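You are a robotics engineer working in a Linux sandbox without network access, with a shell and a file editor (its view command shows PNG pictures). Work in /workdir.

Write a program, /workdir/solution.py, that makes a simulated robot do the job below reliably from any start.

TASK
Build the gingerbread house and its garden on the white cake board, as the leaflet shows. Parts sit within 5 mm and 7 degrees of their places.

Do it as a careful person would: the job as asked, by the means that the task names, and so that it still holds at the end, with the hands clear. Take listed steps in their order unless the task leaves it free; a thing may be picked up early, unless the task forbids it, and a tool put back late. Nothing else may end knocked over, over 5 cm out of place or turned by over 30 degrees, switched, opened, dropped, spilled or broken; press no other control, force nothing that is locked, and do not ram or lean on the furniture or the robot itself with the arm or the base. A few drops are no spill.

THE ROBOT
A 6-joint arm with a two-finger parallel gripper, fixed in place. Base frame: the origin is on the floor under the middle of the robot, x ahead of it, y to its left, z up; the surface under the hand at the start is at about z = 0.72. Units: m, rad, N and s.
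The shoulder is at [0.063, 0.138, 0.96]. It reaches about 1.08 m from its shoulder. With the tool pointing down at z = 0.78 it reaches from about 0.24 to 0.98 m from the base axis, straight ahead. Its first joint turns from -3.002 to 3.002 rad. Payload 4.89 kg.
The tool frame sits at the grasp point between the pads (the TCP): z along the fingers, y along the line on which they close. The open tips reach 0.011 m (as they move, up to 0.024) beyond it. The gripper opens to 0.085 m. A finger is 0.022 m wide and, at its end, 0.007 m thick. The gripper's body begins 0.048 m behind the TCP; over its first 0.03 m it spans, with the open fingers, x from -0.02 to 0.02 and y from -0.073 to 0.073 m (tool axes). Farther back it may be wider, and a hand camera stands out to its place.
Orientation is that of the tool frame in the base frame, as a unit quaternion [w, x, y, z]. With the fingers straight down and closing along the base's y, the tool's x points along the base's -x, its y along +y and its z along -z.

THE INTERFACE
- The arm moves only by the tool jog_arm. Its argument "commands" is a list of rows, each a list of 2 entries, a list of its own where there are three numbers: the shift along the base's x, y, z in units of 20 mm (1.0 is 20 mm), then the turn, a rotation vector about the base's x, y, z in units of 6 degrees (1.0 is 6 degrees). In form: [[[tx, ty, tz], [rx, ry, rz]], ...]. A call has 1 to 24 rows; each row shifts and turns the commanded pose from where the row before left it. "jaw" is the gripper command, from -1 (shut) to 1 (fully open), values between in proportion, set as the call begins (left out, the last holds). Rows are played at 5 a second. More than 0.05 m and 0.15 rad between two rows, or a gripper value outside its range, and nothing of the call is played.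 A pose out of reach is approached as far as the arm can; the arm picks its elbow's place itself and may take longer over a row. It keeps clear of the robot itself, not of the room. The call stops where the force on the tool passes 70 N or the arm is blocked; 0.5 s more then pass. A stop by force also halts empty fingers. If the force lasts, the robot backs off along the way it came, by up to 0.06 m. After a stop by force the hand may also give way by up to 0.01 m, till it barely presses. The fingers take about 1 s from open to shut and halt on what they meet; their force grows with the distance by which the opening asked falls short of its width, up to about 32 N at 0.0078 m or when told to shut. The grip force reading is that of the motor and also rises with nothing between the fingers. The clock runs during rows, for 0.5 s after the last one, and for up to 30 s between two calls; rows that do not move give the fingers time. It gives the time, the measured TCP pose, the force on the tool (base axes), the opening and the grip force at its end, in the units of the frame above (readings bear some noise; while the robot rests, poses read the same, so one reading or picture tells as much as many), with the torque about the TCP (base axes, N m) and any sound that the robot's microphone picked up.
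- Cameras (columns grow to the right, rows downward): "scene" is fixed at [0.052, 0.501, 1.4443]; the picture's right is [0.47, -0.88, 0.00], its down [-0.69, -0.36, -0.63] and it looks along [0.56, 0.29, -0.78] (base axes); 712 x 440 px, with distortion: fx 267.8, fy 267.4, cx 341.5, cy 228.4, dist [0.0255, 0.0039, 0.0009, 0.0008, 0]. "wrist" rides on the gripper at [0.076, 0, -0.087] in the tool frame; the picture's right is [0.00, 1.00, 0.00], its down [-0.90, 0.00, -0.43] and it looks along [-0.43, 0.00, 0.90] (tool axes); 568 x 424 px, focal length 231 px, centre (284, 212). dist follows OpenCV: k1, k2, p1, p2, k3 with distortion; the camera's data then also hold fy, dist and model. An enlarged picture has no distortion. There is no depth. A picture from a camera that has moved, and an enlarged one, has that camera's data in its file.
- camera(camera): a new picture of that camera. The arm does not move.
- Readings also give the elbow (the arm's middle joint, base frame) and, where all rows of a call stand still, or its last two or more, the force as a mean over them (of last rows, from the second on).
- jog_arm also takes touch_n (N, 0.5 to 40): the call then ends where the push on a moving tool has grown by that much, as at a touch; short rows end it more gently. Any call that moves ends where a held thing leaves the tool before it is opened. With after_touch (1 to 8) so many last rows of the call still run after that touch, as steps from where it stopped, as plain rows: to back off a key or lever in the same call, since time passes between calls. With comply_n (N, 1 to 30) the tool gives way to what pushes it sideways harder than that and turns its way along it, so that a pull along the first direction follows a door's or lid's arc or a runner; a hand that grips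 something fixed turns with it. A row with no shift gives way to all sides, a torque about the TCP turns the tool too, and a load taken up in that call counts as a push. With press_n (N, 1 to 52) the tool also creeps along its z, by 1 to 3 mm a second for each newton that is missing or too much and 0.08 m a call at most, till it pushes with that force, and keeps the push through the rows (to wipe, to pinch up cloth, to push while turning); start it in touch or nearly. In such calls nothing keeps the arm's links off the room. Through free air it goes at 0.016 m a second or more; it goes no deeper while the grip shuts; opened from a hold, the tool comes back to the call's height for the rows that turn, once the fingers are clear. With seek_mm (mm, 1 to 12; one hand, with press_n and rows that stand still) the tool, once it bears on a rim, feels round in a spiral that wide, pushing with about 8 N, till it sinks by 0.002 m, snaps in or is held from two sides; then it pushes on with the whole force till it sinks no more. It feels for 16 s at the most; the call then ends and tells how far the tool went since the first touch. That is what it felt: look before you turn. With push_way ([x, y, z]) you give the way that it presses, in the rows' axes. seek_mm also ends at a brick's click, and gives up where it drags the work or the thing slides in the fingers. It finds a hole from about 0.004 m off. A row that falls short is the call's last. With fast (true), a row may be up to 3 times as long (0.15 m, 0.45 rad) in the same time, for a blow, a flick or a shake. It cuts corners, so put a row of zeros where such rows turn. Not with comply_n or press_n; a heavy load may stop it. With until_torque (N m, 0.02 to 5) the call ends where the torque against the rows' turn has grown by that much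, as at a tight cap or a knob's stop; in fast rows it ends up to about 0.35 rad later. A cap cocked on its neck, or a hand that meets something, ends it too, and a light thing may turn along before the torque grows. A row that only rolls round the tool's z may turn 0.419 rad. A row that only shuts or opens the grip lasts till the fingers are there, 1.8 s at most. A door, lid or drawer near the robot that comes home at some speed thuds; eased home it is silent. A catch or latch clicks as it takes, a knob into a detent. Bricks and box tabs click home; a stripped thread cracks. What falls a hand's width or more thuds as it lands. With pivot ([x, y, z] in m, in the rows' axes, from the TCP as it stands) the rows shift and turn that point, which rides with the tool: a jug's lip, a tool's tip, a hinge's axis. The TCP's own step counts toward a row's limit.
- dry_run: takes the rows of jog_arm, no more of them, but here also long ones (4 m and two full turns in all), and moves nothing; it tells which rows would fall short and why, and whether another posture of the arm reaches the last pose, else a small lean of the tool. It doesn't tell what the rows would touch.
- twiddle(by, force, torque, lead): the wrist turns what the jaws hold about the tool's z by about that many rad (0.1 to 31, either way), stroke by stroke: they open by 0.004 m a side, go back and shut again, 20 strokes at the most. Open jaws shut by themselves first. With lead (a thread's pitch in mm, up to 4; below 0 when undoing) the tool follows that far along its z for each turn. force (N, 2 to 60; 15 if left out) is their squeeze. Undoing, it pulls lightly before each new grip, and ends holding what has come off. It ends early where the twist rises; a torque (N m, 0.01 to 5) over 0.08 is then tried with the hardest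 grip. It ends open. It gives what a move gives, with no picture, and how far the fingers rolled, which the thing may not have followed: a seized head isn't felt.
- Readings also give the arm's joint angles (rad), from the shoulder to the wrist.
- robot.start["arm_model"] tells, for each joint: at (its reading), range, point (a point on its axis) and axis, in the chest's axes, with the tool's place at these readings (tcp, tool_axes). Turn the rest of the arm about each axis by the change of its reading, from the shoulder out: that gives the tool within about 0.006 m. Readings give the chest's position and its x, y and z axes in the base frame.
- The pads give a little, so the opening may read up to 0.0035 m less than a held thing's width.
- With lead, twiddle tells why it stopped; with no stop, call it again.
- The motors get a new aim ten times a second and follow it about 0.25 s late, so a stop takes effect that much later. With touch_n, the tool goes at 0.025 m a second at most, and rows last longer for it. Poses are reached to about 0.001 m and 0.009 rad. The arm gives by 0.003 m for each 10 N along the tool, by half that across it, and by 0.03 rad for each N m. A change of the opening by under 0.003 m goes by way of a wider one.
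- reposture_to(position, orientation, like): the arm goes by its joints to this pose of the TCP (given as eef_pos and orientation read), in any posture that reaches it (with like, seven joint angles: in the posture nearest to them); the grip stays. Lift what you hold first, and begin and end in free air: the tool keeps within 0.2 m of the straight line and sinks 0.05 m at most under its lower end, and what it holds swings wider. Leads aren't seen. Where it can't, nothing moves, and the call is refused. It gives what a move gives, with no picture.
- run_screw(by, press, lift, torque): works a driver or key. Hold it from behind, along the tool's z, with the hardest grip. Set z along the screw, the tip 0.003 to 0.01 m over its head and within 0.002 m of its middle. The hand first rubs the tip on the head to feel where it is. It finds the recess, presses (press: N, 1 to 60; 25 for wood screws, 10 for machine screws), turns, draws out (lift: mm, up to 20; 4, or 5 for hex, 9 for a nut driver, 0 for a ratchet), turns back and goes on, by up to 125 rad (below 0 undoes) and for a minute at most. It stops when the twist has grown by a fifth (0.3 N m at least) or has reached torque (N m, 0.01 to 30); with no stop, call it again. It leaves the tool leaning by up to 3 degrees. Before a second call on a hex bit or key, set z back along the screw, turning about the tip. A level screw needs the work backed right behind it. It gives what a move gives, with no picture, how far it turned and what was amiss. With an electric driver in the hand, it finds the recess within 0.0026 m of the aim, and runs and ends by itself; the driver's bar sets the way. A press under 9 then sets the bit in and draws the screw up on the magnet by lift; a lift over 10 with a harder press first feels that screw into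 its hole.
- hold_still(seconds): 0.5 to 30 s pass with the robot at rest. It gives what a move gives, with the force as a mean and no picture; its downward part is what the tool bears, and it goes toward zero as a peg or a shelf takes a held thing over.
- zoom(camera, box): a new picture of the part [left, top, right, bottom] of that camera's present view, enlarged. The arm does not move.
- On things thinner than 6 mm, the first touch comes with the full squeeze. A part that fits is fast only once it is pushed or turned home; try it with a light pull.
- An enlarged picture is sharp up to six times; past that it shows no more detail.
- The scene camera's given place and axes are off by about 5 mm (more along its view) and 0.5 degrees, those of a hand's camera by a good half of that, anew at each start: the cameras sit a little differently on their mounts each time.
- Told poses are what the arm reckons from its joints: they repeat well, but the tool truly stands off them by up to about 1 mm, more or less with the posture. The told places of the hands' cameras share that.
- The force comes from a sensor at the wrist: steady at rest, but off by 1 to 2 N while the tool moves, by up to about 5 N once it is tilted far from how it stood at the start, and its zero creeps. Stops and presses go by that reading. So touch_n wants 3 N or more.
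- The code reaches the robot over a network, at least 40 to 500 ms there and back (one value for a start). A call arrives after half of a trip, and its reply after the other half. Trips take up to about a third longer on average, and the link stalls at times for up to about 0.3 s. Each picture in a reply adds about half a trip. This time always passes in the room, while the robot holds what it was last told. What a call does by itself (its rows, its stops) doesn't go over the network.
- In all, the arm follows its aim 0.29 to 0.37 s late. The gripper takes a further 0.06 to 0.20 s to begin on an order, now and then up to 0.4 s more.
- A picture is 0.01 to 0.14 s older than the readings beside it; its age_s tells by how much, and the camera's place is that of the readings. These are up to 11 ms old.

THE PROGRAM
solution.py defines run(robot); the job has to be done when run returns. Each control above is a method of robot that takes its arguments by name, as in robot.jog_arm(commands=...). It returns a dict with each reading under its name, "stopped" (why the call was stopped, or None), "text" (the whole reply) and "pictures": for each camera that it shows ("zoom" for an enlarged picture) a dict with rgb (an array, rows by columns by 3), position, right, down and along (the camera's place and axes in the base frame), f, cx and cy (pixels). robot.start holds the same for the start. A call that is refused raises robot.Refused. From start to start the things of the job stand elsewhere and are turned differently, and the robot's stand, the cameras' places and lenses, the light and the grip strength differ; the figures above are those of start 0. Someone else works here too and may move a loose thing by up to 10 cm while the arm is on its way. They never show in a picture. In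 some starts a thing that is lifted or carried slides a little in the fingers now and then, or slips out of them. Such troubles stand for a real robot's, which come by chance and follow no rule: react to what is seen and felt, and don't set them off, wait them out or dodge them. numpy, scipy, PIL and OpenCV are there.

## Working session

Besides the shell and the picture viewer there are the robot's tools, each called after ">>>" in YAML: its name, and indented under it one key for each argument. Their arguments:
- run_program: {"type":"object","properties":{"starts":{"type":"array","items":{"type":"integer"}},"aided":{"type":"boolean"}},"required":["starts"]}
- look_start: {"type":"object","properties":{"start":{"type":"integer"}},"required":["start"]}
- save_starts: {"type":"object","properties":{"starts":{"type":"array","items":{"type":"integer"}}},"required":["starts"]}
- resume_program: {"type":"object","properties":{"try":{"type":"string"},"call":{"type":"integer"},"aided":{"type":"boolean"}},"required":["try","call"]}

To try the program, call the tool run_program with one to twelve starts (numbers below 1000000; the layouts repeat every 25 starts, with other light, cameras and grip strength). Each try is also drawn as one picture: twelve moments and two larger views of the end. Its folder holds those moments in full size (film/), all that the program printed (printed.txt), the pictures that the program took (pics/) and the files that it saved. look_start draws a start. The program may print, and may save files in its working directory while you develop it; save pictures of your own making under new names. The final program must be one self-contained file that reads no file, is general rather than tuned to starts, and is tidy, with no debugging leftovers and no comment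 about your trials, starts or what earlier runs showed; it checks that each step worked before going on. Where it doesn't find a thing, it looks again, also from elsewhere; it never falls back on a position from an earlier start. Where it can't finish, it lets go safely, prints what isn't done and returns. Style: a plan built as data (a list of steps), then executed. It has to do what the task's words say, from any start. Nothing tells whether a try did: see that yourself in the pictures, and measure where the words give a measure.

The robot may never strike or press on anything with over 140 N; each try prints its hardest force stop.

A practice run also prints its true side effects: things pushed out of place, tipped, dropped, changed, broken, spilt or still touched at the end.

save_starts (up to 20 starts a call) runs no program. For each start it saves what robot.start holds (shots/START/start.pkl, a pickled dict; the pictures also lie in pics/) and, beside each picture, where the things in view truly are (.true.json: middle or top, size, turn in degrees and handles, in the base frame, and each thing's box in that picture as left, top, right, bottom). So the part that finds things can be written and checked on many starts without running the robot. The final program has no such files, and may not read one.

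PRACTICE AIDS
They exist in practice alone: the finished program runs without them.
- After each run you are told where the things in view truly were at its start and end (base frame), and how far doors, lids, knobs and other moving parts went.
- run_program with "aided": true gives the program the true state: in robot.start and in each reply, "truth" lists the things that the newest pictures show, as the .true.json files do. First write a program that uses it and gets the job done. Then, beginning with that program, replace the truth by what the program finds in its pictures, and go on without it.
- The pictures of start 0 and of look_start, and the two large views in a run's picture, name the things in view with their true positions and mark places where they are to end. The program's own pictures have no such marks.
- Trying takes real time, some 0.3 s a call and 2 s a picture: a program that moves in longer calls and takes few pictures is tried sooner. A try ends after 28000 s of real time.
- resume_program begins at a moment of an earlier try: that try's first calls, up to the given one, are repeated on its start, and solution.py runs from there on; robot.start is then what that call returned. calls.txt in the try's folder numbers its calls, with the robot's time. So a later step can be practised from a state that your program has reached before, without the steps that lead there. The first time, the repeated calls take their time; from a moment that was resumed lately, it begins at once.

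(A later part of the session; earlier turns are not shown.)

```bash
cd /workdir && cat src/d_arm.py src/e_scene.py
```

```text
# ---------------------------------------------------------------- moving

def step_between(start, end):
    """The shift and the turn from one pose to another, in the base's axes."""
    return np.r_[end[:3, 3] - start[:3, 3], Rotation.from_matrix(end[:3, :3] @ start[:3, :3].T).as_rotvec()]


def stepped(pose, step):
    return frame(turn(*step[3:])[:3, :3] @ pose[:3, :3], pose[:3, 3] + step[:3])


def line(start, end, stride=0.04, twist=0.12):
    """Poses on the straight way, the start left out."""
    step = step_between(start, end)
    count = int(max(np.linalg.norm(step[:3]) / stride, np.linalg.norm(step[3:]) / twist) * 0.999) + 1
    return [stepped(start, step * k / count) for k in range(1, count + 1)]


def sweep(start, end, stride=0.04, twist=0.12):
    """Poses on the way that turns all joints evenly, the start left out."""
    first, last = joints_for(start), joints_for(end)
    if first is None or last is None:
        return line(start, end, stride, twist)
    count = len(line(start, end, stride, twist))
    while True:
        poses = [skeleton(joints)[0] for joints in np.linspace(first, last, count + 1)]
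        steps = np.array([step_between(a, b) for a, b in zip(poses, poses[1:])])
        over = max(np.linalg.norm(steps[:, :3], axis=1).max() / stride, np.linalg.norm(steps[:, 3:], axis=1).max() / twist)
        if over <= 1:
            return poses[1:]
        count = int(count * over) + 1


class Arm:
    """The robot, with the pose that it was last told to take (aim) and its last readings."""

    def __init__(self, robot):
        self.robot, self.lens = robot, Lens()
        self.note(robot.start)
        self.aim = self.pose

    def note(self, reply):
        w, x, y, z = reply["orientation"]
        self.pose = frame(Rotation.from_quat([x, y, z, w]).as_matrix(), reply["eef_pos"])
        self.opening, self.squeeze, self.reply = reply["opening"], reply["finger_force"], reply
        self.force, self.stopped = np.array(reply.get("mean force", reply["contact_force"])), reply["stopped"]

    def follow(self, poses, **options):
        """Goes through the poses; returns why it stopped short, or None."""
        for first in range(0, len(poses), 24):
            way = [self.aim] + poses[first:first + 24]
            steps = [step_between(a, b) for a, b in zip(way, way[1:])]
            rows = [[(step[:3] / 0.02).tolist(), (step[3:] / (6 * DEG)).tolist()] for step in steps]
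            self.note(self.robot.jog_arm(commands=rows, **options))
            if self.stopped:
                self.aim = self.nearest_on(way) if "row's line" in self.stopped else self.pose
                return self.stopped
            self.aim = way[-1]
        return None

    def nearest_on(self, way):
        poses = [pose for a, b in zip(way, way[1:]) for pose in [a] + line(a, b, 0.1 * MM)]
        return min(poses, key=lambda pose: np.linalg.norm(pose[:3, 3] - self.pose[:3, 3]))

    def go(self, pose, stride=0.04, twist=0.12, **options):
        return self.follow(line(self.aim, pose, stride, twist), **options)

    def trim(self):
        """At rest in free air: takes up a part of what lies between the aim and the measured pose."""
        self.aim = stepped(self.aim, 0.3 * step_between(self.aim, self.pose))

    def grip(self, opening):
        self.follow([self.aim], jaw=jaw_for(opening))

    def picture(self, points=None, margin=1.15):
        """A picture, enlarged so that it just holds those points."""
        if points is None:
            picture = self.robot.camera(camera="wrist")["pictures"]["wrist"]
        else:
            seen = carry(inverse(self.pose @ self.lens.mount @ self.lens.seat), points)
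            pixels = np.clip(WIDE_SIZE / 2 + WIDE_FOCAL * seen[:, :2] / np.maximum(seen[:, 2:], 0.01), 0, WIDE_SIZE)
            half = WIDE_SIZE / 2 * np.clip((np.ptp(pixels, axis=0) / WIDE_SIZE).max() * margin, 1 / 6, 0.999)
            middle = np.clip((pixels.min(0) + pixels.max(0)) / 2, half + 0.01, WIDE_SIZE - half - 0.01)
            picture = self.robot.zoom(camera="wrist", box=np.r_[middle - half, middle + half].tolist())["pictures"]["zoom"]
        view = View(picture, self.lens, self.opening)
        self.lens.note_mount(inverse(self.pose) @ view.told)
        self.pose = view.tool
        return view


def jaw_for(opening):
    return float(np.clip(2 * opening / FULL_OPENING - 1, -1, 1))


def looking(target, distance, bearing, dip):
    """The tool's pose at which the camera looks at a point, along that bearing and so far below the horizon."""
    along = np.cos(dip) * level(bearing) - np.sin(dip) * UP
    right = level(bearing + np.pi / 2)
    return frame(np.column_stack([right, np.cross(along, right), along]), target - distance * along) @ inverse(CAMERA)


# ---------------------------------------------------------------- what stands on the table

TABLE_TOP = 0.72


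@dataclass(eq=False)
class Thing:
    shape: Shape
    pose: np.ndarray
    placed: bool = False

    @property
    def middle(self):
        return carry(self.pose, self.shape.body)

    @property
    def corners(self):
        return carry(self.pose, self.shape.corners)

    @property
    def upright(self):
        return self.pose[2, 2] > 0.9


def slab_gaps(thing, points):
    """How far points are from the box round a thing's first solid."""
    corners = thing.shape.solids[0].points
    beyond = abs(carry(inverse(thing.pose), points) - thing.shape.body) - np.ptp(corners, axis=0) / 2
    return np.linalg.norm(np.maximum(beyond, 0), axis=-1) + np.minimum(beyond.max(-1), 0)


class Scene:
    """The table's height, the wall at its end, the boards and the leaflet (furniture), and the parts."""

    def __init__(self):
        self.top, self.wall, self.furniture, self.parts = TABLE_TOP, None, {}, []

    @property
    def board(self):
        return self.furniture[BOARD].pose

    def move_board(self, pose):
        for part in self.parts:
            if part.placed:
                part.pose = pose @ inverse(self.board) @ part.pose
        self.furniture[BOARD] = Thing(BOARD, pose)

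    def ground(self, points):
        """The height above the table of the surface under each point."""
        heights = np.zeros(np.shape(points)[:-1])
        for shape, thing in self.furniture.items():
            if shape is not LEAFLET:
                size = np.ptp(shape.solids[0].points, axis=0)
                over = (abs(carry(inverse(thing.pose), points)[..., :2]) < size[:2] / 2).all(-1)
                heights = np.where(over, size[2], heights)
        return heights

    def hidden(self, view, but=None):
        """The pixels that the hand, the leaflet and the known parts take up."""
        mask = view.blank()
        for thing in self.parts:
            if thing is not but and np.all(abs(view.project(thing.middle) - view.size / 2) < view.size):
                view.silhouette(thing.shape.solids, thing.pose, mask)
        mask = cv2.dilate(mask, np.ones((5, 5), np.uint8))
        leaflet = self.furniture.get(LEAFLET)
        if leaflet and not (but and carry(inverse(leaflet.pose), but.middle)[1] < 0):
            view.silhouette(LEAFLET.solids, leaflet.pose, mask)
        return mask | view.hand


class Obstacles:
    """Measures how much room the robot has among the things of a scene."""

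    def __init__(self, scene, but=None):
        self.scene = scene
        clouds = [carry(part.pose, part.shape.cloud) for part in scene.parts if part is not but]
        clouds += [carry(thing.pose, cloud) for thing in scene.furniture.values() for cloud in thing.shape.clouds[1:]]
        self.tree = cKDTree(np.vstack(clouds + [np.zeros((1, 3))]))

    def gaps(self, points, limit=0.1):
        gaps = np.minimum(self.tree.query(points, distance_upper_bound=limit)[0], points[:, 2] - self.scene.top)
        for thing in self.scene.furniture.values():
            gaps = np.minimum(gaps, slab_gaps(thing, points) - (8 * MM if thing.shape is LEAFLET else 0))
        if self.scene.wall is not None:
            gaps = np.minimum(gaps, -carry(inverse(self.scene.wall), points)[:, 0] - 5 * MM)
        return gaps

    def room(self, tool, opening, load=None):
        """The least gap round the robot at a pose, with a load (points in the tool's frame); -1 out of reach."""
        joints = joints_for(tool)
        if joints is None:
            return -1.0
        hand, chain = hand_balls(round(opening, 3)), skeleton(joints)[1]
        if load is not None:
            hand = np.vstack([hand, np.c_[load, np.zeros(len(load))]])
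        centres, small = carry(tool, hand[:, :3]), hand[:, 3] < 15 * MM
        forearm = np.linspace(chain[1], chain[2], 9)
        links = np.vstack([forearm, np.linspace(chain[2], chain[3], 4), np.linspace(chain[3], chain[4], 3)])
        itself = np.linalg.norm(centres[~small, None] - forearm, axis=2).min(1) - hand[~small, 3] - 0.045
        column = np.linalg.norm(np.vstack([centres, chain[3:]])[:, :2] - AXIS[:2], axis=1) - 0.2
        return min((self.gaps(centres[small], 0.03) - hand[small, 3]).min(), itself.min(), column.min(),
                   (self.gaps(centres[~small]) - hand[~small, 3]).min(), self.gaps(links).min() - 0.06)

    def clear(self, poses, opening, load=None, margin=0.0):
        return all(self.room(pose, opening, load) > margin for pose in poses)

    def route(self, start, end, opening, load=None):
        """Poses that lead from start to end well clear of everything, over the top if need be; or None."""
        margin = 12 * MM
        low = min(self.room(start, opening, load), self.room(end, opening, load), margin) - 2 * MM
        for height in (0, 0.1, 0.14, 0.18, 0.22, 0.26, 0.31, 0.37):
            up, over = (raised(pose, self.scene.top + height) for pose in (start, end))
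            across = sweep(up, over, 0.015, 0.08)
            if (self.clear(across[::3] + across, opening, load, low if height == 0 and low > 6 * MM else margin)
                    and self.clear(line(start, up, 0.01) + line(over, end, 0.01), opening, load, min(low, 4 * MM))):
                return ((line(start, up, 0.03) if up is not start else []) + sweep(up, over)
                        + (line(over, end, 0.03) if over is not end else []))
        return None


def raised(pose, height):
    """The pose lifted to a height, and drawn in as far as the arm's reach then demands."""
    if pose[2, 3] >= height:
        return pose
    inward = -level(heading(pose[:3, 3] - AXIS))
    options = [moved(pose, (height - pose[2, 3]) * UP + 0.02 * k * inward) for k in range(12)]
    return next((option for option in options if joints_for(option) is not None), options[0])
```

```bash
cd /workdir && cat src/f_find.py; cat dev/t4.py dev/lib.py dev/exp_common.py dev/mk.sh
```

```text
# ---------------------------------------------------------------- searching pictures for things

class Field:
    """How strongly pictures show a colour at the points over a level patch of the table."""

    def __init__(self, views, colour, patch, half, step, hidden=None, ground=None, unknown=0.2):
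        self.step, self.unknown, self.layers, self.slices = step, unknown, {}, {}
        self.size = tuple(int(2 * length / step) + 1 for length in half)
        self.corner = patch @ shift(-half[0], -half[1], 0)
        self.images = {}
        for view in views:
            scale = view.scale(view.on_plane(view.size / 2, patch[2, 3]))
            weight = 1 - (hidden[view] if hidden else view.hand).astype(np.float32)
            image = np.dstack([view.shows(colour, scale) * weight, weight]) * np.float32(scale * MM)
            self.images[view] = cv2.GaussianBlur(image, (0, 0), max(0.4 * step * scale, 0.3))
        cells = np.stack(np.meshgrid(*map(np.arange, self.size), [0]), -1)[:, :, 0]
        self.places = carry(self.corner, cells * step)
        self.floors = np.round(ground(self.places) / step).astype(int) if ground else np.zeros(cells.shape[:2], int)

    def slice(self, height):
        if height not in self.slices:
            total = np.zeros(self.size[::-1] + (2,), np.float32)
            for view, image in self.images.items():
                local = inverse(view.pose) @ self.corner
                lens = np.array([[view.f, 0, view.centre[0] - 0.5], [0, view.f, view.centre[1] - 0.5], [0, 0, 1]])
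                plane = np.c_[local[:3, :2] * self.step, local[:3, 3] + local[:3, 2] * height * self.step]
                total += cv2.warpPerspective(image, lens @ plane, self.size, flags=cv2.INTER_LINEAR | cv2.WARP_INVERSE_MAP)
            self.slices[height] = (total[..., 0] + 0.05 * self.unknown) / (total[..., 1] + 0.05)
        return self.slices[height]

    def layer(self, height):
        """The values so many steps above the ground."""
        if height not in self.layers:
            self.layers[height] = sum(self.slice(height + floor) * (self.floors == floor)
                                      for floor in np.unique(self.floors)).astype(np.float32)
        return self.layers[height]

    def scan(self, inside, outside, yaws, count=1, allowed=True):
        """The best level poses for a pattern of points that should show the colour and points that should not."""
        points = np.vstack([inside, outside])
        weights = np.r_[np.full(len(inside), 1 / len(inside)), np.full(len(outside), -1 / len(outside))]
        pad = int(np.linalg.norm(points[:, :2], axis=1).max() / self.step) + 2
        heights = np.round(points[:, 2] / self.step).astype(int)
        layers = {k: np.pad(self.layer(k), pad, constant_values=self.unknown) for k in set(heights)}
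        wide, deep = self.size
        best, best_yaw = np.full((deep, wide), -1, np.float32), np.zeros((deep, wide), np.float32)
        for yaw in yaws:
            cells = np.round(carry(turn(0, 0, yaw), points)[:, :2] / self.step).astype(int) + pad
            total = np.zeros((deep, wide), np.float32)
            for (i, j), k, weight in zip(cells, heights, weights):
                cv2.scaleAdd(layers[k][j:j + deep, i:i + wide], weight, total, total)
            best_yaw[total > best] = yaw
            best = np.maximum(best, total)
        best = np.where(allowed, best, -1).astype(np.float32)
        rows, columns = np.nonzero(best == cv2.dilate(best, np.ones((2 * int(0.012 / self.step) + 1,) * 2, np.uint8)))
        peaks = [(rows[k], columns[k]) for k in np.argsort(-best[rows, columns])[:count]]
        return [(best[j, i], self.corner @ shift(*self.step * np.array([i, j, self.floors[j, i]])) @ turn(0, 0, best_yaw[j, i]))
                for j, i in peaks]


def along(outline, gap, z=0.0):
    """Points all round an outline (mm), in metres."""
    sides = zip(outline, np.roll(outline, -1, 0))
    points = np.vstack([np.linspace(a, b, int(np.linalg.norm(b - a) / gap) + 1, endpoint=False) for a, b in sides])
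    return np.c_[points, np.full(len(points), z)] * MM


def patch_at(point, z):
    return shift(point[0], point[1], z)


def find_board(views, near, span, yaws):
    """The cake board by the pattern of its slots, within span of a point of its top; or None."""
    field = Field(views, "dark", patch_at(near, near[2]), (span + 0.17, span + 0.17), 3 * MM, unknown=0.1)
    slots = np.vstack([along(inset(slot, 3.3), 12) for slot in SLOTS])
    plain = np.vstack([along(inset(slot, -6), 16) for slot in SLOTS] + [along(inset(BOARD_EDGE, 8), 30)])
    plain = plain[cKDTree(slots).query(plain)[0] > 8 * MM]
    allowed = np.linalg.norm(field.places - near, axis=2) < span
    fits = [fit_board(pose, views, slack_of(5, (1, 1, 3)), (3, 3, 1.5, 0.7))
            for score, pose in field.scan(scattered(slots, 50), scattered(plain, 70), yaws, 3, allowed) if score > 0.15]
    return max((found for found in fits if found.good(0.55, 40)), key=lambda found: found.count, default=None)


def white_of(board, views):
    spots = carry(board, along(inset(BOARD_EDGE, 9), 10))
    tints = [tint_of(view.read(cv2.blur(view.rgb, (5, 5)), view.project(spots)[None])[0][
                         view.at(view.hand, view.project(spots)) == 0]) for view in views]
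    return np.median(np.vstack(tints), axis=0)


def calibrate(lens, sightings):
    """Sets the camera's seat so that all views agree on the board; returns its pose. sightings: view -> board's pose."""
    marks = [m for view, pose in sightings.items() for m in board_marks(view, pose, 2.5, view.hand)]
    first, units = next(iter(sightings.values())), slack_of(3, 0.3)

    def misfits(steps):
        lens.seat = nudged(np.eye(4), steps[:6] * units)
        board = nudged(first, steps[6:] * units)
        return np.concatenate([0.15 * m.weights * m.errors(board) for m in marks] + [0.3 * steps[:6], steps[9:11]])

    steps = least_squares(misfits, np.zeros(12)).x
    steps = least_squares(misfits, steps, loss="soft_l1", f_scale=0.1).x
    misfits(steps)
    return nudged(first, steps[6:] * units)


def find_tray(shape, scene, views, hidden):
    """A parts board by its outline; the dark grooves between its rails tell which way round it lies."""
    patch = patch_at(scene.board[:3, 3], scene.top + TRAY_THICK)
    field = Field(views, shape.colour, patch, (0.7, 0.7), 6 * MM, hidden, unknown=0.5)
    inside = np.vstack([along(inset(TRAY_EDGE, 9), 30)[::2], along(rectangle(120, 140), 70)])
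    outside = along(inset(TRAY_EDGE, -8), 30)[::2]
    near = np.linalg.norm(field.places - patch[:3, 3], axis=2) < 0.5
    score, pose = field.scan(inside, outside, np.arange(0, np.pi, 4 * DEG), 1, near & (scene.ground(field.places) == 0))[0]
    dark = Field(views, "dark", pose, (0.15, 0.15), 2 * MM, hidden)
    rails = [solid.points.mean(0) for solid in shape.solids[1:] if len(solid.points) == 8]
    grooves = np.vstack([np.linspace(-0.065, 0.065, 12)[:, None] * [1, 0, 0] + (a + b) / 2 for a, b in zip(rails[::2], rails[1::2])])
    ridges = np.vstack([grooves + (0, side, 0) for side in (-8 * MM, 8 * MM)]) + RAIL_HIGH / 2 * UP
    centred = np.linalg.norm(dark.places - pose[:3, 3], axis=2) < 12 * MM
    yaws = [quarter * np.pi / 2 + lean * DEG for quarter in range(4) for lean in (-2, 0, 2)]
    pose = dark.scan(grooves, ridges, yaws, 1, centred)[0][1]
    found = fit_shape(shape, pose, views, slack_of((10, 10, 0.3), (0.1, 0.1, 3)), (14, 8, 4, 2), hidden)
    return Thing(shape, found.pose) if score > 0.1 and found.good(0.4, 60) else None


def find_leaflet(scene, views, hidden):
    """The leaflet by the edges of its paper; it leans behind the cake board."""
    patch = patch_at(scene.board[:3, 3], scene.top) @ turn(0, 0, heading(scene.board[:3, 3] - AXIS) - np.pi / 2)
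    field = Field(views, "pale", patch @ shift(0, 0.3, 0), (0.5, 0.3), 6 * MM, hidden, unknown=0.5)
    lean = turn(-LEAFLET_LEAN, 0, 0)
    across, up = np.linspace(-0.19, 0.19, 24), np.linspace(0.02, 0.13, 12)
    inside = carry(lean, [(x, 0, 0.012) for x in across] + [(x, 0, z) for x in (-0.2, 0.2) for z in up])
    outside = np.vstack([[(x, -0.012, 0) for x in across], carry(lean, [(x, 0, z) for x in (-0.225, 0.225) for z in up])])
    ahead = carry(inverse(patch), field.places)
    score, pose = field.scan(inside, outside, np.arange(-36, 37, 3) * DEG, 1, (abs(ahead[..., 0]) < 0.3) & (ahead[..., 1] > 0.12))[0]
    found = fit_shape(LEAFLET, pose @ lean, views, slack_of((10, 10, 1), (2, 0.3, 3)), (14, 8, 4, 2), hidden,
                      about=pose)
    return Thing(LEAFLET, found.pose) if score > 0.06 else None


def find_wall(scene, views, hidden):
    """Where the table top ends beyond the pink board, as a pose whose x points into the wall."""
    mat = scene.furniture[MAT].pose
    outward = heading(mat[:3, 3] - scene.board[:3, 3])
    yaw = min((heading(mat[:3, 0]) + k * np.pi / 2 for k in range(4)), key=lambda angle: abs(wrapped(angle - outward)))
    patch = patch_at(mat[:3, 3], scene.top) @ turn(0, 0, yaw)
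    field = Field(views, "pale", patch @ shift(0.4, 0, 0), (0.3, 0.3), 4 * MM, hidden, unknown=0.5)
    beyond = np.array([(x, y, 0) for x in (0.005, 0.012, 0.02) for y in np.linspace(-0.16, 0.16, 17)])
    ahead = carry(inverse(patch), field.places)
    score, pose = field.scan(beyond, beyond * (-1, 1, 1), np.arange(-6, 7) * DEG, 1, (ahead[..., 0] > 0.15) & (abs(ahead[..., 1]) < 0.005))[0]
    return pose if score > 0.04 else None


@lru_cache(maxsize=None)
def pattern(shape, rest):
    """Points on the coloured body of a resting shape, and points in the air round it."""
    pose = resting(shape, RESTS[shape][rest][0])
    body = carry(pose, shape.body + 0.85 * (shape.clouds[0] - shape.body))
    planes = ConvexHull(carry(pose, shape.solids[0].points)).equations
    box = np.stack(np.meshgrid(*[np.arange(a - 0.016, b + 0.017, 3 * MM) for a, b in zip(body.min(0), body.max(0))]), -1)
    box = box.reshape(-1, 3)
    outside = (box @ planes[:, :3].T + planes[:, 3]).max(1)
    shell = box[(outside > 4 * MM) & (outside < 8 * MM) & (box[:, 2] > 0) & (box[:, 2] < body[:, 2].max() + 8 * MM)]
    count = 20 if shape.radius < 0.015 or shape is LOLLIPOP else 40
    return scattered(body, count), scattered(shell, count)


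def with_stick(pose, views, hidden):
    """A lollipop's pose with its ball fitted, and turned to where the pictures show its stick."""
    def marker(view, trial, reach):
        return outline_marks(view, LOLLIPOP.solids[:1], trial, reach, hidden[view])

    about = frame(origin=carry(pose, LOLLIPOP.body))
    ball = carry(fit(pose, views, marker, slack_of(5, 0.01), np.array([5, 2.5, 1]) * MM, about).pose, LOLLIPOP.body)
    ways = np.array([np.cos(rise) * level(bearing) + np.sin(rise) * UP for rise in np.arange(-32, 21, 4) * DEG
                     for bearing in np.arange(0, 360, 3) * DEG])
    points = ball + ways[:, None] * np.linspace(16, 58, 15)[:, None] * MM
    total, seen = 0, 0
    for view in views:
        width, pixels = view.scale(ball) * MM, view.project(points)
        logs = np.log(cv2.GaussianBlur(view.rgb, (0, 0), max(width, 0.5)) + 5)
        aside = unit(pixels[:, -1:] - pixels[:, :1])[..., ::-1] * [-1, 1] * 5.5 * width
        ridge = np.minimum(*[(view.read(logs, pixels) - view.read(logs, pixels + k * aside))[..., 1:].mean(-1) for k in (-1, 1)])
        shown = (view.at(hidden[view], pixels) == 0) & (np.linalg.norm(pixels - view.project(ball), axis=-1) > 14 * width)
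        total, seen = total + (np.clip(ridge, -0.1, 0.3) * shown).sum(1), seen + shown.sum(1)
    return frame(origin=ball) @ swing(UP, -ways[(total / (seen + 10)).argmax()]) @ shift(*-LOLLIPOP.body)


def floor_under(scene, thing):
    """The height below which a standing part is hidden by the rails or the slot that it stands in."""
    ground = scene.ground(thing.middle)
    if ground > TRAY_THICK:
        return scene.top + ground + (MM if thing.upright else -0.01)
    return scene.top + ground + RAIL_HIGH + 3 * MM if thing.shape.flat and thing.upright else -np.inf


def refit(scene, thing, views, slack, reaches, hidden=None):
    """A fit of the thing to pictures, and a merit from 0 to 1: outline found, times body in the right colour."""
    shape, floor = thing.shape, floor_under(scene, thing)
    hidden = hidden or {view: scene.hidden(view, thing) for view in views}
    found = fit_shape(shape, thing.pose, views, slack, reaches, hidden, floor, frame(origin=thing.middle))
    body = carry(found.pose, shape.body + 0.8 * (scattered(shape.clouds[0], 60) - shape.body))
    fills = [np.zeros(0)]
    for view in views:
        pixels = view.project(body[body[:, 2] > floor])
        pixels = pixels[view.at(view.silhouette(shape.solids[1:], found.pose, hidden[view].copy()), pixels) == 0]
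        if len(pixels):
            colours = view.read(cv2.blur(view.rgb, (3, 3)), pixels[None])[0]
            fills.append(softly(view.lens.kinship(colours, shape.colour) + 0.05, 0.04))
    fills = np.concatenate(fills)
    fill = min(fills.sum() / (len(fills) + 2) / (0.7 if shape.flat or shape is ROOF else 0.85), 1)
    return found, found.share * fill * found.count / (found.count + 4)


def search(scene, shape, views, patch, half, step, wanted):
    """Adds to the scene up to so many things of a shape that the pictures show over a patch; returns them."""
    hidden = {view: scene.hidden(view) for view in views}
    field = Field(views, shape.colour, patch, half, step, hidden, scene.ground)
    finds = []
    for rest, (tipped, period) in enumerate(RESTS[shape]):
        fine = 7.5 * DEG if shape.radius > 0.03 else 15 * DEG
        yaws = np.arange(0, period, fine) if period and shape is not LOLLIPOP else [0]
        for score, place in field.scan(*pattern(shape, rest), yaws, 2 * wanted + 1):
            thing = Thing(shape, place @ resting(shape, tipped))
            near = [view for view in views if view.holds(thing.middle)]
            if score > 0.12 and near:
                if shape is LOLLIPOP:
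                    thing.pose = with_stick(thing.pose, near, hidden)
                found, merit = refit(scene, thing, near, slack_of((5, 5, 3), (3, 3, 12)), (5, 4, 2, 1, 0.6), hidden)
                finds.append((merit, Thing(shape, found.pose)))
    taken = []
    for merit, thing in sorted(finds, key=lambda find: -find[0]):
        apart = all(cKDTree(carry(other.pose, other.shape.cloud)).query(thing.middle)[0] > 7 * MM for other in scene.parts)
        if merit > 0.4 and apart and len(taken) < wanted:
            thing.merit = merit
            scene.parts.append(thing)
            taken.append(thing)
    return taken
from lib import *
def draw(scene,v,z=1):
    im=cv2.resize(np.clip(v.rgb[:,:,::-1]*1.3,0,255).astype(np.uint8),None,fx=z,fy=z)
    for t in list(scene.furniture.values())+scene.parts:
        eye=carry(inverse(t.pose),v.pose[:3,3])
        for so in t.shape.solids:
            a,b=so.rim(eye)
            if carry(inverse(v.pose)@t.pose,so.points)[:,2].min()<0.01: continue
            for p,q in zip(v.project(carry(t.pose,a)),v.project(carry(t.pose,b))):
                cv2.line(im,tuple(((p*z-.5)*16).astype(int)),tuple(((q*z-.5)*16).astype(int)),(0,255,255) if t in scene.parts else (255,255,0),1,cv2.LINE_AA,4)
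    if scene.wall is not None:
        p,q=v.project(carry(scene.wall,[[0,-.15,0],[0,.3,0]]))*z; cv2.line(im,tuple(p.astype(int)),tuple(q.astype(int)),(0,0,255),1)
    return im
COUNTS=[(ROOF,2),(GABLE,2),(WALL,2),(FOOT,2),(TIP,2),(FENCE,2),(LOLLIPOP,2)]+[(g,1) for g in GUMDROPS.values()]+[(CHIMNEY,1)]
if __name__=='__main__':
  ims=[]
  for s in map(int,sys.argv[1:]):
    lens=Lens(); t0=time.time()
    W=View(vis.load(f'runs/008_start{s}/pics/003_wrist.png'),lens,0.085)
    V=[View(vis.load(p),lens,0.085) for p in sorted(glob.glob(f'runs/008_start{s}/pics/*zoom.png'))]
    c=W.on_plane(W.size/2,.738); f=find_board([W],c,0.5,np.arange(0,360,4)*DEG); print(s,'wide',f and (show(f.pose),round(f.share,2),f.count),round(time.time()-t0,1))
    f=find_board(V[1:4],np.array([.48,.48,.738]),0.3,np.arange(0,360,4)*DEG)
    sc=Scene(); sc.furniture[BOARD]=Thing(BOARD,f.pose); sc.top=f.pose[2,3]-BOARD_THICK; lens.white=white_of(f.pose,V[1:4])
    hid={v:v.silhouette(BOARD.solids,f.pose,v.hand.copy()) for v in V}
    for sh in (MAT,RACK):
        t=find_tray(sh,sc,V,hid); print(sh.name,t and show(t.pose),end='; ')
        if t:
            sc.furniture[sh]=t
            for v in V: v.silhouette(sh.solids,t.pose,hid[v])
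    t=find_leaflet(sc,V,hid); print('leaf',t and show(t.pose))
    if t: sc.furniture[LEAFLET]=t
    sc.wall=find_wall(sc,V,hid); print('wall',sc.wall is not None and show(inverse(sc.furniture[MAT].pose)@sc.wall),round(time.time()-t0,1))
    patch=patch_at(f.pose[:3,3],sc.top)@turn(0,0,-45*DEG)@shift(0.05,0.07,0)
    for sh,n in COUNTS:
        r=search(sc,sh,V[:5],patch,(.6,.32),3*MM,n); print(sh.name[:6],[round(t.merit,2) for t in r],end=' ')
    print(round(time.time()-t0,1))
    ims+=[draw(sc,V[k]) for k in (0,4,5)]
  vis.mosaic(ims,'pics/m.png',3,True)
import glob,sys,os
sys.path.insert(0,'/workdir/dev')
_src=''.join(open(p).read() for p in sorted(glob.glob('/workdir/src/*.py')))
open('/workdir/dev/_built.py','w').write(_src)
from _built import *
import vis,json,time
def overlay(view,marks_or_none,pose,solids=None,gain=1.4,z=2):
    im=cv2.resize(np.clip(view.rgb[:,:,::-1]*gain,0,255).astype(np.uint8),None,fx=z,fy=z,interpolation=cv2.INTER_LINEAR)
    for c in cv2.findContours(view.hand,cv2.RETR_LIST,cv2.CHAIN_APPROX_NONE)[0]: cv2.polylines(im,[c*z],True,(255,128,0),1)
    for m in marks_or_none:
        u=view.project(carry(pose,m.points)); e=m.errors(pose)
        for p,w,ee in zip(u,m.weights,e):
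            cv2.circle(im,(int(p[0]*z),int(p[1]*z)),1,(0,255,0) if w>0 and abs(ee)<1.2 else (0,255,255) if w>0 else (0,0,255),-1)
    return im
def show(T): return (T[:3,3]*1e3).round(2).tolist(), np.degrees(Rotation.from_matrix(T[:3,:3]).as_euler('xyz')).round(2).tolist()


import json, pickle
LOG=open('log.txt','w')
def log(*a):
    print(*a,file=LOG); LOG.flush()
def at(x,y,z,yaw): return shift(x,y,z)@turn(0,0,yaw*DEG)
def r3(v,k=1e3,n=2): return (np.asarray(v)*k).round(n).tolist()
def shw(T): return r3(T[:3,3]), np.degrees(Rotation.from_matrix(T[:3,:3]).as_euler('xyz')).round(2).tolist()
def start0(robot):
    arm=Arm(robot); arm.lens.seat=nudged(np.eye(4),np.array([-2.74,1.34,-2.04,1.58,2.87,1.59])/1e3); arm.lens.white=np.array([-0.22,0.2])
    return arm
def hop(arm,pose,z=1.0):
    a=moved(arm.aim,(0,0,max(0,z-arm.aim[2,3]))); b=moved(pose,(0,0,max(0,z-pose[2,3])))
    s=arm.follow(line(arm.aim,a)+sweep(a,b)+line(b,pose))
    if s: log('hop stopped',s)
def exact(view): return view.told@inverse(CAMERA)
def heard(arm):
    return [l for l in arm.reply['text'].split('\n') if 'heard' in l]
def jaw(arm,mm,rows=1):
    arm.follow([arm.aim]*rows,jaw=mm/42.5-1)
    log('   ask',mm,'open',round(arm.opening*1e3,1),'F',arm.reply['finger_force'],arm.force.round(1),heard(arm))
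    return heard(arm)
B0=shift(.4812,.47611,.73791)@turn(0,0,-42.54*DEG)
#!/bin/bash
# mk.sh exp.py : solution.py = src + experiment
cd /workdir; cat src/*.py "$@" > solution.py; python3 -c "import ast;ast.parse(open('/workdir/solution.py').read())"
```

View /workdir/start0/pics/000_scene.png

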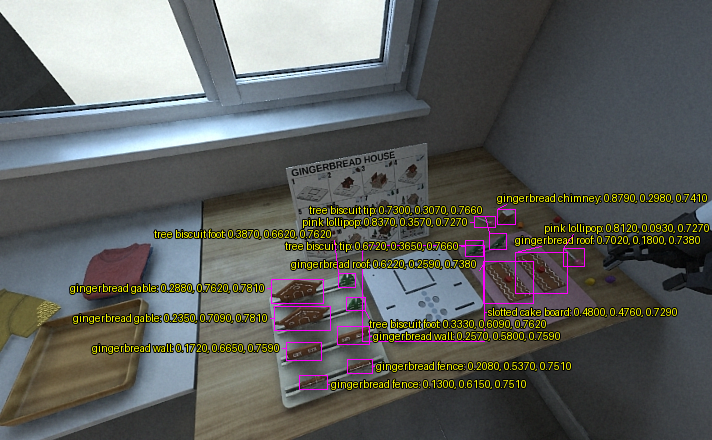

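```bash
cd /workdir && ls runs runs/008_start25 runs/008_start25/pics shots/0 shots/0/pics; cat dev/vis.py; cat show_truth.py; head -c 3000 shots/0/pics/000_scene.true.json
```

```text
runs:
002_start1
004_start0
005_start0
006_start0
007_start0
008_start25
008_start26
008_start27
008_start28
008_start29
008_start30
008_start31
008_start32
008_start33
009_start0
010_start0
011_start0
012_start0
013_start0

runs/008_start25:
calls.txt
film
film.png
pics
printed.txt
solution.py
truth.json

runs/008_start25/pics:
000_scene.json
000_scene.png
000_wrist.json
000_wrist.png
003_wrist.json
003_wrist.png
006_zoom.json
006_zoom.png
008_zoom.json
008_zoom.png
011_zoom.json
011_zoom.png
013_zoom.json
013_zoom.png
015_zoom.json
015_zoom.png
018_zoom.json
018_zoom.png

shots/0:
pics
start.pkl

shots/0/pics:
000_scene.json
000_scene.png
000_scene.true.json
000_wrist.json
000_wrist.png
000_wrist.true.json
import json,numpy as np,cv2,glob,os
def load(path):
    d=json.load(open(path.replace('.png','.json')))
    for k in ('position','right','down','along'): d[k]=np.array(d[k],float)
    d['rgb']=cv2.imread(path)[:,:,::-1].copy()
    return d
def mosaic(paths,out,cols=3,rot=False,gain=1.0,scale=1.0):
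    ims=[cv2.imread(p) if isinstance(p,str) else p for p in paths]
    if rot: ims=[cv2.rotate(i,cv2.ROTATE_180) for i in ims]
    if scale!=1: ims=[cv2.resize(i,None,fx=scale,fy=scale,interpolation=cv2.INTER_CUBIC if scale>1 else cv2.INTER_AREA) for i in ims]
    h=max(i.shape[0] for i in ims); w=max(i.shape[1] for i in ims)
    rows=(len(ims)+cols-1)//cols
    W=np.zeros((rows*h,cols*w,3),np.uint8)
    for k,i in enumerate(ims):
        W[(k//cols)*h:(k//cols)*h+i.shape[0],(k%cols)*w:(k%cols)*w+i.shape[1]]=np.clip(i*float(gain),0,255)
    cv2.imwrite(out,W)
def proj(d,P):
    q=np.asarray(P)-d['position']; z=q@d['along']
    return np.stack([d['cx']+d['f']*(q@d['right'])/z, d['cy']+d['f']*(q@d['down'])/z],-1)
def rectify(d,o,ex,ey,xr,yr,res,off=-0.5):
    xs=np.arange(xr[0],xr[1],res); ys=np.arange(yr[1],yr[0],-res)
    P=o+xs[None,:,None]*ex+ys[:,None,None]*ey
    uv=(proj(d,P)+off).astype(np.float32)
    return cv2.remap(d['rgb'][:,:,::-1],uv[...,0],uv[...,1],cv2.INTER_CUBIC)
def grid(im,xr,yr,res,step=0.01):
    im=im.copy(); g=im.copy()
    for x in np.arange(np.ceil(xr[0]/step)*step,xr[1],step):
        c=int(round((x-xr[0])/res)); cv2.line(g,(c,0),(c,im.shape[0]),(0,255,255),1); cv2.putText(im,'%d'%round(x*1e3),(c+1,12),0,0.4,(0,0,255),1)
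    for y in np.arange(np.ceil(yr[0]/step)*step,yr[1],step):
        c=int(round((yr[1]-y)/res)); cv2.line(g,(0,c),(im.shape[1],c),(0,255,255),1); cv2.putText(im,'%d'%round(y*1e3),(0,c-1),0,0.4,(0,0,255),1)
    return cv2.addWeighted(im,0.7,g,0.3,0)
from scipy.spatial.transform import Rotation as Rot
H0=np.array([-2.74,1.34,-2.04,1.58,2.87,1.59])/1e3
def corrected(p,h=H0):
    v=load(p); R=np.c_[v['right'],v['down'],v['along']]
    v['position']=v['position']+R@h[:3]; R=R@Rot.from_rotvec(h[3:]).as_matrix()
    v['right'],v['down'],v['along']=R.T
    return v
import json,pickle,sys
import numpy as np
for s in range(25):
    try: st=pickle.load(open(f'shots/{s}/start.pkl','rb'))
    except: continue
    T={}
    for c in ('scene','wrist'):
        for t in json.load(open(f'shots/{s}/pics/000_{c}.true.json'))['things']:
            T[(t['name'],tuple(t['centre']))]=t
    print('START',s,'eef',st['eef_pos'],st['orientation'],'chest',st['chest position'],'sh',st['arm_model']['point'][1])
    for c,p in st['pictures'].items(): print('  ',c,p['position'],p['along'],p['f'],p['rgb'].shape,p.get('dist'),p.get('model'))
    if len(sys.argv)>1:
      for k in sorted(T): 
        t=T[k]; print('     ',t['name'],t['centre'],t['size'],t['yaw'],t['tilt'],t['foot_top_z'])
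{"time_s": 0.0, "things": [{"name": "slotted cake board", "centre": [0.48, 0.476, 0.729], "size": [0.28, 0.22, 0.018], "yaw": -43.0, "tilt": 0, "foot_top_z": [0.72, 0.738], "box": [362, 245, 484, 341]}, {"name": "gingerbread gable", "centre": [0.235, 0.709, 0.781], "size": [0.139, 0.006, 0.105], "yaw": -45.0, "tilt": 0, "foot_top_z": [0.729, 0.834], "box": [274, 306, 330, 330]}, {"name": "gingerbread wall", "centre": [0.172, 0.665, 0.759], "size": [0.078, 0.006, 0.06], "yaw": -45.0, "tilt": 0, "foot_top_z": [0.729, 0.789], "box": [286, 342, 321, 360]}, {"name": "gingerbread roof", "centre": [0.622, 0.259, 0.738], "size": [0.074, 0.12, 0.019], "yaw": -45.0, "tilt": 0, "foot_top_z": [0.729, 0.748], "box": [483, 261, 533, 303]}, {"name": "gingerbread fence", "centre": [0.13, 0.615, 0.751], "size": [0.06, 0.006, 0.044], "yaw": -45.0, "tilt": 0, "foot_top_z": [0.729, 0.773], "box": [299, 375, 327, 389]}, {"name": "tree biscuit foot", "centre": [0.333, 0.609, 0.762], "size": [0.05, 0.006, 0.067], "yaw": -45.0, "tilt": 0, "foot_top_z": [0.729, 0.796], "box": [346, 297, 365, 310]}, {"name": "tree biscuit tip", "centre": [0.672, 0.365, 0.766], "size": [0.05, 0.006, 0.075], "yaw": -45.0, "tilt": 0, "foot_top_z": [0.729, 0.804], "box": [465, 240, 483, 256]}, {"name": "pink lollipop", "centre": [0.837, 0.357, 0.727], "size": [0.023, 0.023, 0.072], "yaw": -18.0, "tilt": 82, "foot_top_z": [0.709, 0.745], "box": [474, 216, 495, 227]}, {"name": "gingerbread gable", "centre": [0.288, 0.762, 0.781], "size": [0.139, 0.006, 0.105], "yaw": -45.0, "tilt": 0, "foot_top_z": [0.729, 0.834], "box": [271, 279, 323, 303]}, {"name": "gingerbread wall", "centre": [0.257, 0.58, 0.759], "size": [0.078, 0.006, 0.06], "yaw": -45.0, "tilt": 0, "foot_top_z": [0.729, 0.789], "box": [337, 326, 369, 344]}, {"name":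 "gingerbread roof", "centre": [0.702, 0.18, 0.738], "size": [0.074, 0.12, 0.019], "yaw": -45.0, "tilt": 0, "foot_top_z": [0.729, 0.748], "box": [515, 252, 567, 293]}, {"name": "gingerbread fence", "centre": [0.208, 0.537, 0.751], "size": [0.06, 0.006, 0.044], "yaw": -45.0, "tilt": 0, "foot_top_z": [0.729, 0.773], "box": [347, 359, 372, 373]}, {"name": "tree biscuit foot", "centre": [0.387, 0.662, 0.762], "size": [0.05, 0.006, 0.067], "yaw": -45.0, "tilt": 0, "foot_top_z": [0.729, 0.796], "box": [338, 273, 355, 287]}, {"name": "tree biscuit tip", "centre": [0.73, 0.307, 0.766], "size": [0.05, 0.006, 0.075], "yaw": -45.0, "tilt": 0, "foot_top_z": [0.729, 0.804], "box": [489, 233, 506, 249]}, {"name": "pink lollipop", "centre": [0.812, 0.093, 0.727], "size": [0.023, 0.023, 0.072], "yaw": -56.0, "tilt": 82, "foot_top_z": [0.709, 0.745], "box": [563, 248, 584, 266]}, {"name": "gingerbread chimney", "centre": [0.879, 0.298, 0.741], "size": [0.035, 0.023, 0.043], "yaw": 143.0, "tilt": 0, "foot_top_z": [0.72, 0.763], "box": [497, 209, 515, 224]}]}
```

View /workdir/pics/m.png

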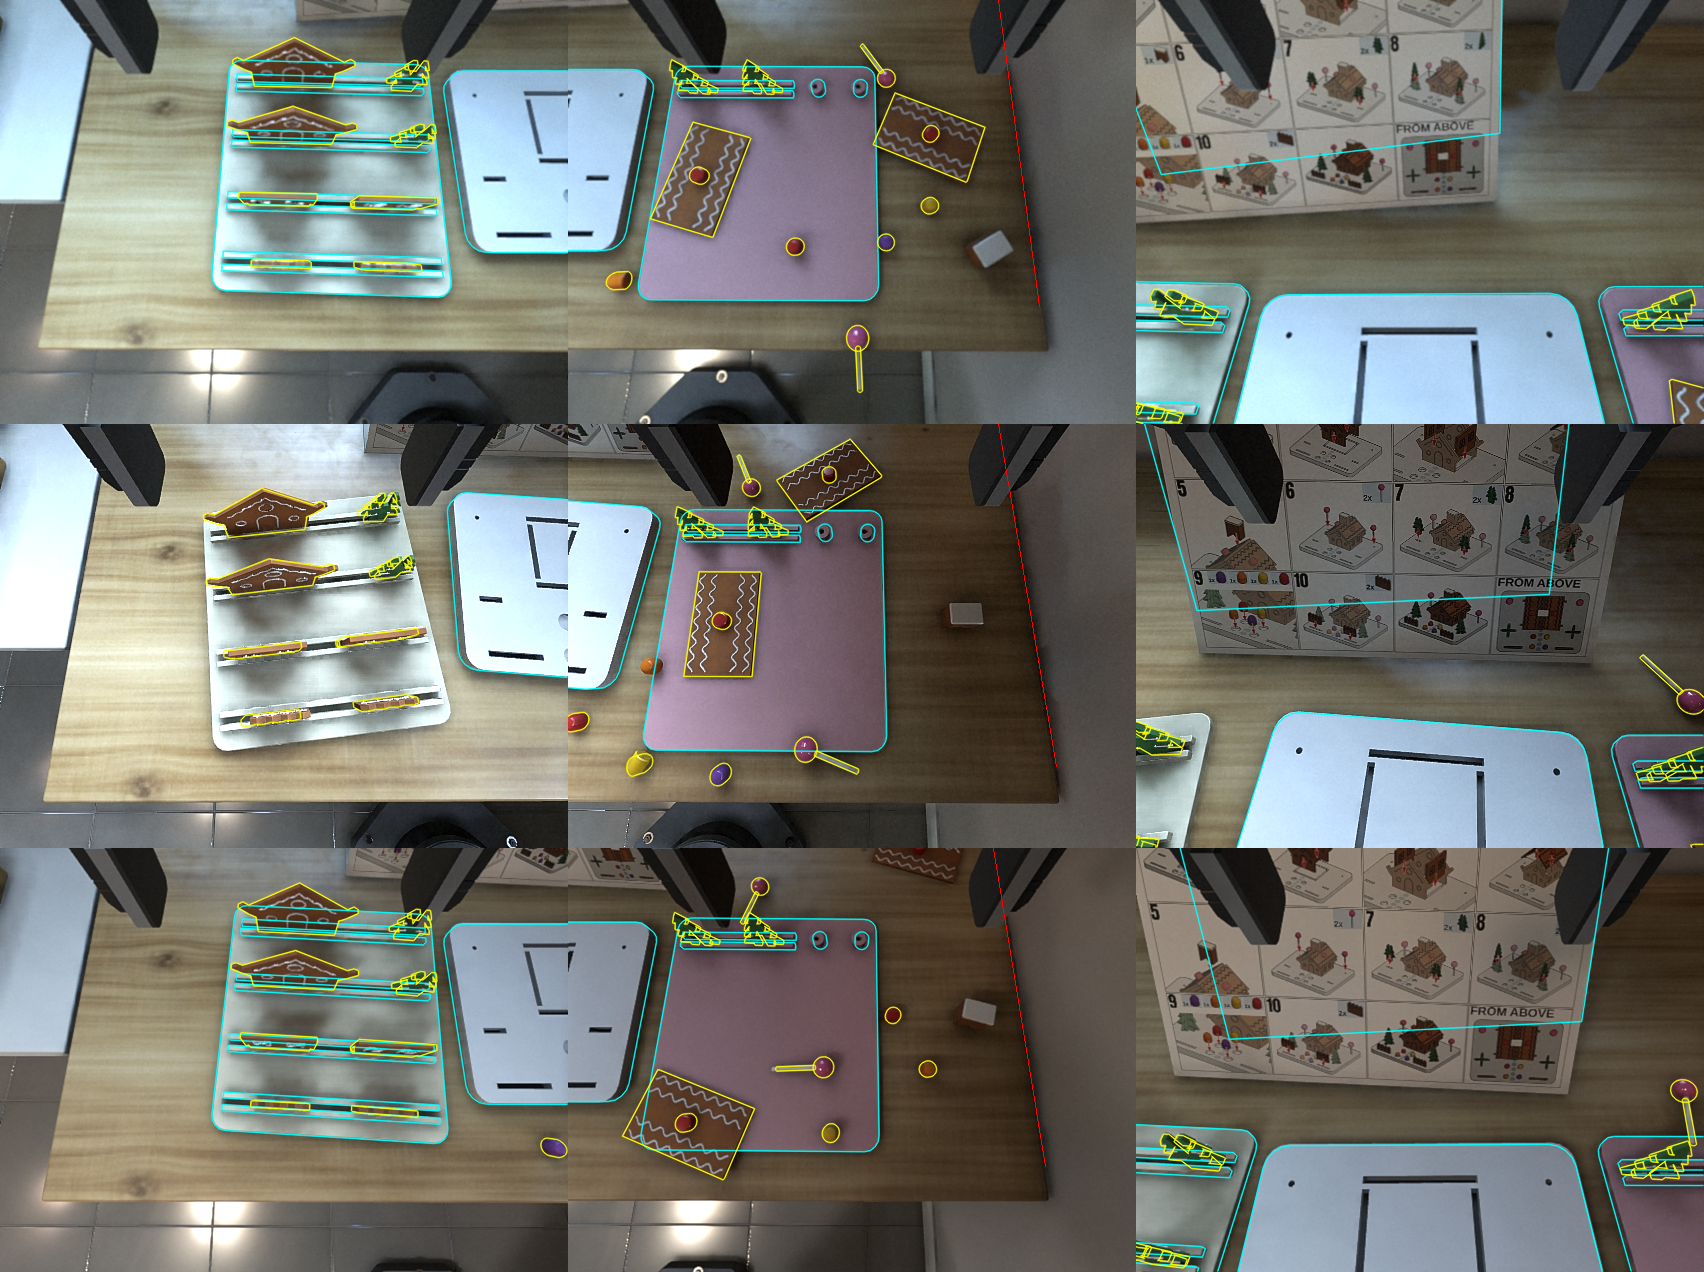

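```bash
cd /workdir && cat runs/008_start25/truth.json | head -c 2500; echo; tail -40 runs/008_start25/solution.py; cat runs/008_start25/calls.txt
```

```text
[{"name": "slotted cake board", "centre": [0.48, 0.476, 0.729], "size": [0.28, 0.22, 0.018], "yaw": -43.0, "tilt": 0, "foot_top_z": [0.72, 0.738]}, {"name": "gingerbread gable", "centre": [0.235, 0.709, 0.781], "size": [0.139, 0.006, 0.105], "yaw": -45.0, "tilt": 0, "foot_top_z": [0.729, 0.834]}, {"name": "gingerbread wall", "centre": [0.172, 0.665, 0.759], "size": [0.078, 0.006, 0.06], "yaw": -45.0, "tilt": 0, "foot_top_z": [0.729, 0.789]}, {"name": "gingerbread roof", "centre": [0.622, 0.259, 0.738], "size": [0.074, 0.12, 0.019], "yaw": -45.0, "tilt": 0, "foot_top_z": [0.729, 0.748]}, {"name": "gingerbread fence", "centre": [0.13, 0.615, 0.751], "size": [0.06, 0.006, 0.044], "yaw": -45.0, "tilt": 0, "foot_top_z": [0.729, 0.773]}, {"name": "tree biscuit foot", "centre": [0.333, 0.609, 0.762], "size": [0.05, 0.006, 0.067], "yaw": -45.0, "tilt": 0, "foot_top_z": [0.729, 0.796]}, {"name": "tree biscuit tip", "centre": [0.672, 0.365, 0.766], "size": [0.05, 0.006, 0.075], "yaw": -45.0, "tilt": 0, "foot_top_z": [0.729, 0.804]}, {"name": "pink lollipop", "centre": [0.837, 0.357, 0.727], "size": [0.023, 0.023, 0.072], "yaw": -18.0, "tilt": 82, "foot_top_z": [0.709, 0.745]}, {"name": "gingerbread gable", "centre": [0.288, 0.762, 0.781], "size": [0.139, 0.006, 0.105], "yaw": -45.0, "tilt": 0, "foot_top_z": [0.729, 0.834]}, {"name": "gingerbread wall", "centre": [0.257, 0.58, 0.759], "size": [0.078, 0.006, 0.06], "yaw": -45.0, "tilt": 0, "foot_top_z": [0.729, 0.789]}, {"name": "gingerbread roof", "centre": [0.702, 0.18, 0.738], "size": [0.074, 0.12, 0.019], "yaw": -45.0, "tilt": 0, "foot_top_z": [0.729, 0.748]}, {"name": "gingerbread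 fence", "centre": [0.208, 0.537, 0.751], "size": [0.06, 0.006, 0.044], "yaw": -45.0, "tilt": 0, "foot_top_z": [0.729, 0.773]}, {"name": "tree biscuit foot", "centre": [0.387, 0.662, 0.762], "size": [0.05, 0.006, 0.067], "yaw": -45.0, "tilt": 0, "foot_top_z": [0.729, 0.796]}, {"name": "tree biscuit tip", "centre": [0.73, 0.307, 0.766], "size": [0.05, 0.006, 0.075], "yaw": -45.0, "tilt": 0, "foot_top_z": [0.729, 0.804]}, {"name": "pink lollipop", "centre": [0.812, 0.093, 0.727], "size": [0.023, 0.023, 0.072], "yaw": -56.0, "tilt": 82, "foot_top_z": [0.709, 0.745]}, {"name": "gingerbread chimney", "centre": [0.879, 0.298, 0.741], "size": [0.035, 0.023, 0.043], "yaw": 143.0, "tilt": 0, "foot_top_z": [0.72, 0.763]}]
        R=Rz(az)@Rot.from_rotvec([0,-pitch,0]).as_matrix()@DOWN
        return s.move(np.array(target)-a*dist-R@CAM_P,R)
    def save(s,rep,name):
        pickle.dump(rep,open(f'{name}.pkl','wb'))
    def proj(s,P):
        R=quat_R(s.last['orientation']); c=np.array(s.last['eef_pos'])+R@CAM_P
        d=R.T@(np.array(P)-c); z=d@CAM_A
        return 284+231.1*d[1]/z, 212+231.1*(d@np.array([-0.903,0,-0.43]))/z, z
    def zoomat(s,P,width):
        x,y,z=s.proj(P); w=max(231.1*width/z,568/6); h=w*424/568
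        x=np.clip(x,w/2,568-w/2); y=np.clip(y,h/2,424-h/2)
        return s.r.zoom(camera='wrist',box=[float(x-w/2),float(y-h/2),float(x+w/2),float(y+h/2)])
def uv(u,v,z): return np.array([(u+v)/2**.5,(v-u)/2**.5,z])
def ik(p,R):
    z=R[:,2]; W=np.array(p)-0.2421*z-[0.06,0,0.96]; r=np.hypot(W[0],W[1])
    q1=np.arctan2(W[1],W[0])-np.arcsin(0.134/r); rh=np.array([np.cos(q1),np.sin(q1),0]); t=np.array([-rh[1],rh[0],0])
    e=np.cross(z,t); e/=np.linalg.norm(e); w=W-0.1*e; a,b=w@rh,w[2]; d=np.hypot(a,b)
    c=(d*d-0.425**2-0.392**2)/(2*0.425*0.392); q4=np.arccos(np.clip(c,-1,1))
    q2=np.arctan2(a,b)-np.arctan2(0.392*np.sin(q4),0.425+0.392*np.cos(q4))
    phi=np.arctan2(-e[2],e@rh)
    return np.array([q1,q2,0,q4,q2+q4-phi,np.arccos(z@t),np.arctan2(np.cross(-e,R[:,0])@z,-e@R[:,0])])
import json
def run(robot):
    a=Arm(robot); q=np.pi/4
    az=np.arctan2(a.p[1],a.p[0]-0.06)
    T={}
    def keep(r):
        for t in r['truth']: T[(t['name'],tuple(t['centre']))]=t
    keep(robot.start)
    a.move([a.p[0],a.p[1],1.12])
    el=np.radians(65); c=np.array([0.06+0.36*np.cos(az),0.36*np.sin(az),1.27]); d=np.array([np.cos(az)*np.cos(el),np.sin(az)*np.cos(el),-np.sin(el)])
    a.look(c+0.5*d,0.5,az,el); keep(robot.camera(camera='wrist'))
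    B=np.array([t for t in T.values() if 'cake' in t['name']][0]['centre'])
    el=np.radians(72)
    for u in (-0.35,-0.15,0.05,0.24,0.40):
        a.look(B+uv(u,0.03,0),0.43,q,el)
        keep(robot.zoom(camera='wrist',box=[95,20,473,302]))
    a.look(B+uv(0,0.24,0.05),0.42,q,np.radians(50))
    keep(robot.zoom(camera='wrist',box=[120,60,448,305]))
    json.dump(list(T.values()),open('truth.json','w'))
1 1.4 s jog_arm
2 4.9 s jog_arm
3 5.0 s camera
4 7.8 s jog_arm
5 7.8 s zoom
6 9.8 s jog_arm
7 9.9 s zoom
8 11.8 s jog_arm
9 11.9 s zoom
10 14.5 s jog_arm
11 14.6 s zoom
12 16.1 s jog_arm
13 16.2 s zoom
14 19.3 s jog_arm
15 19.4 s zoom
```

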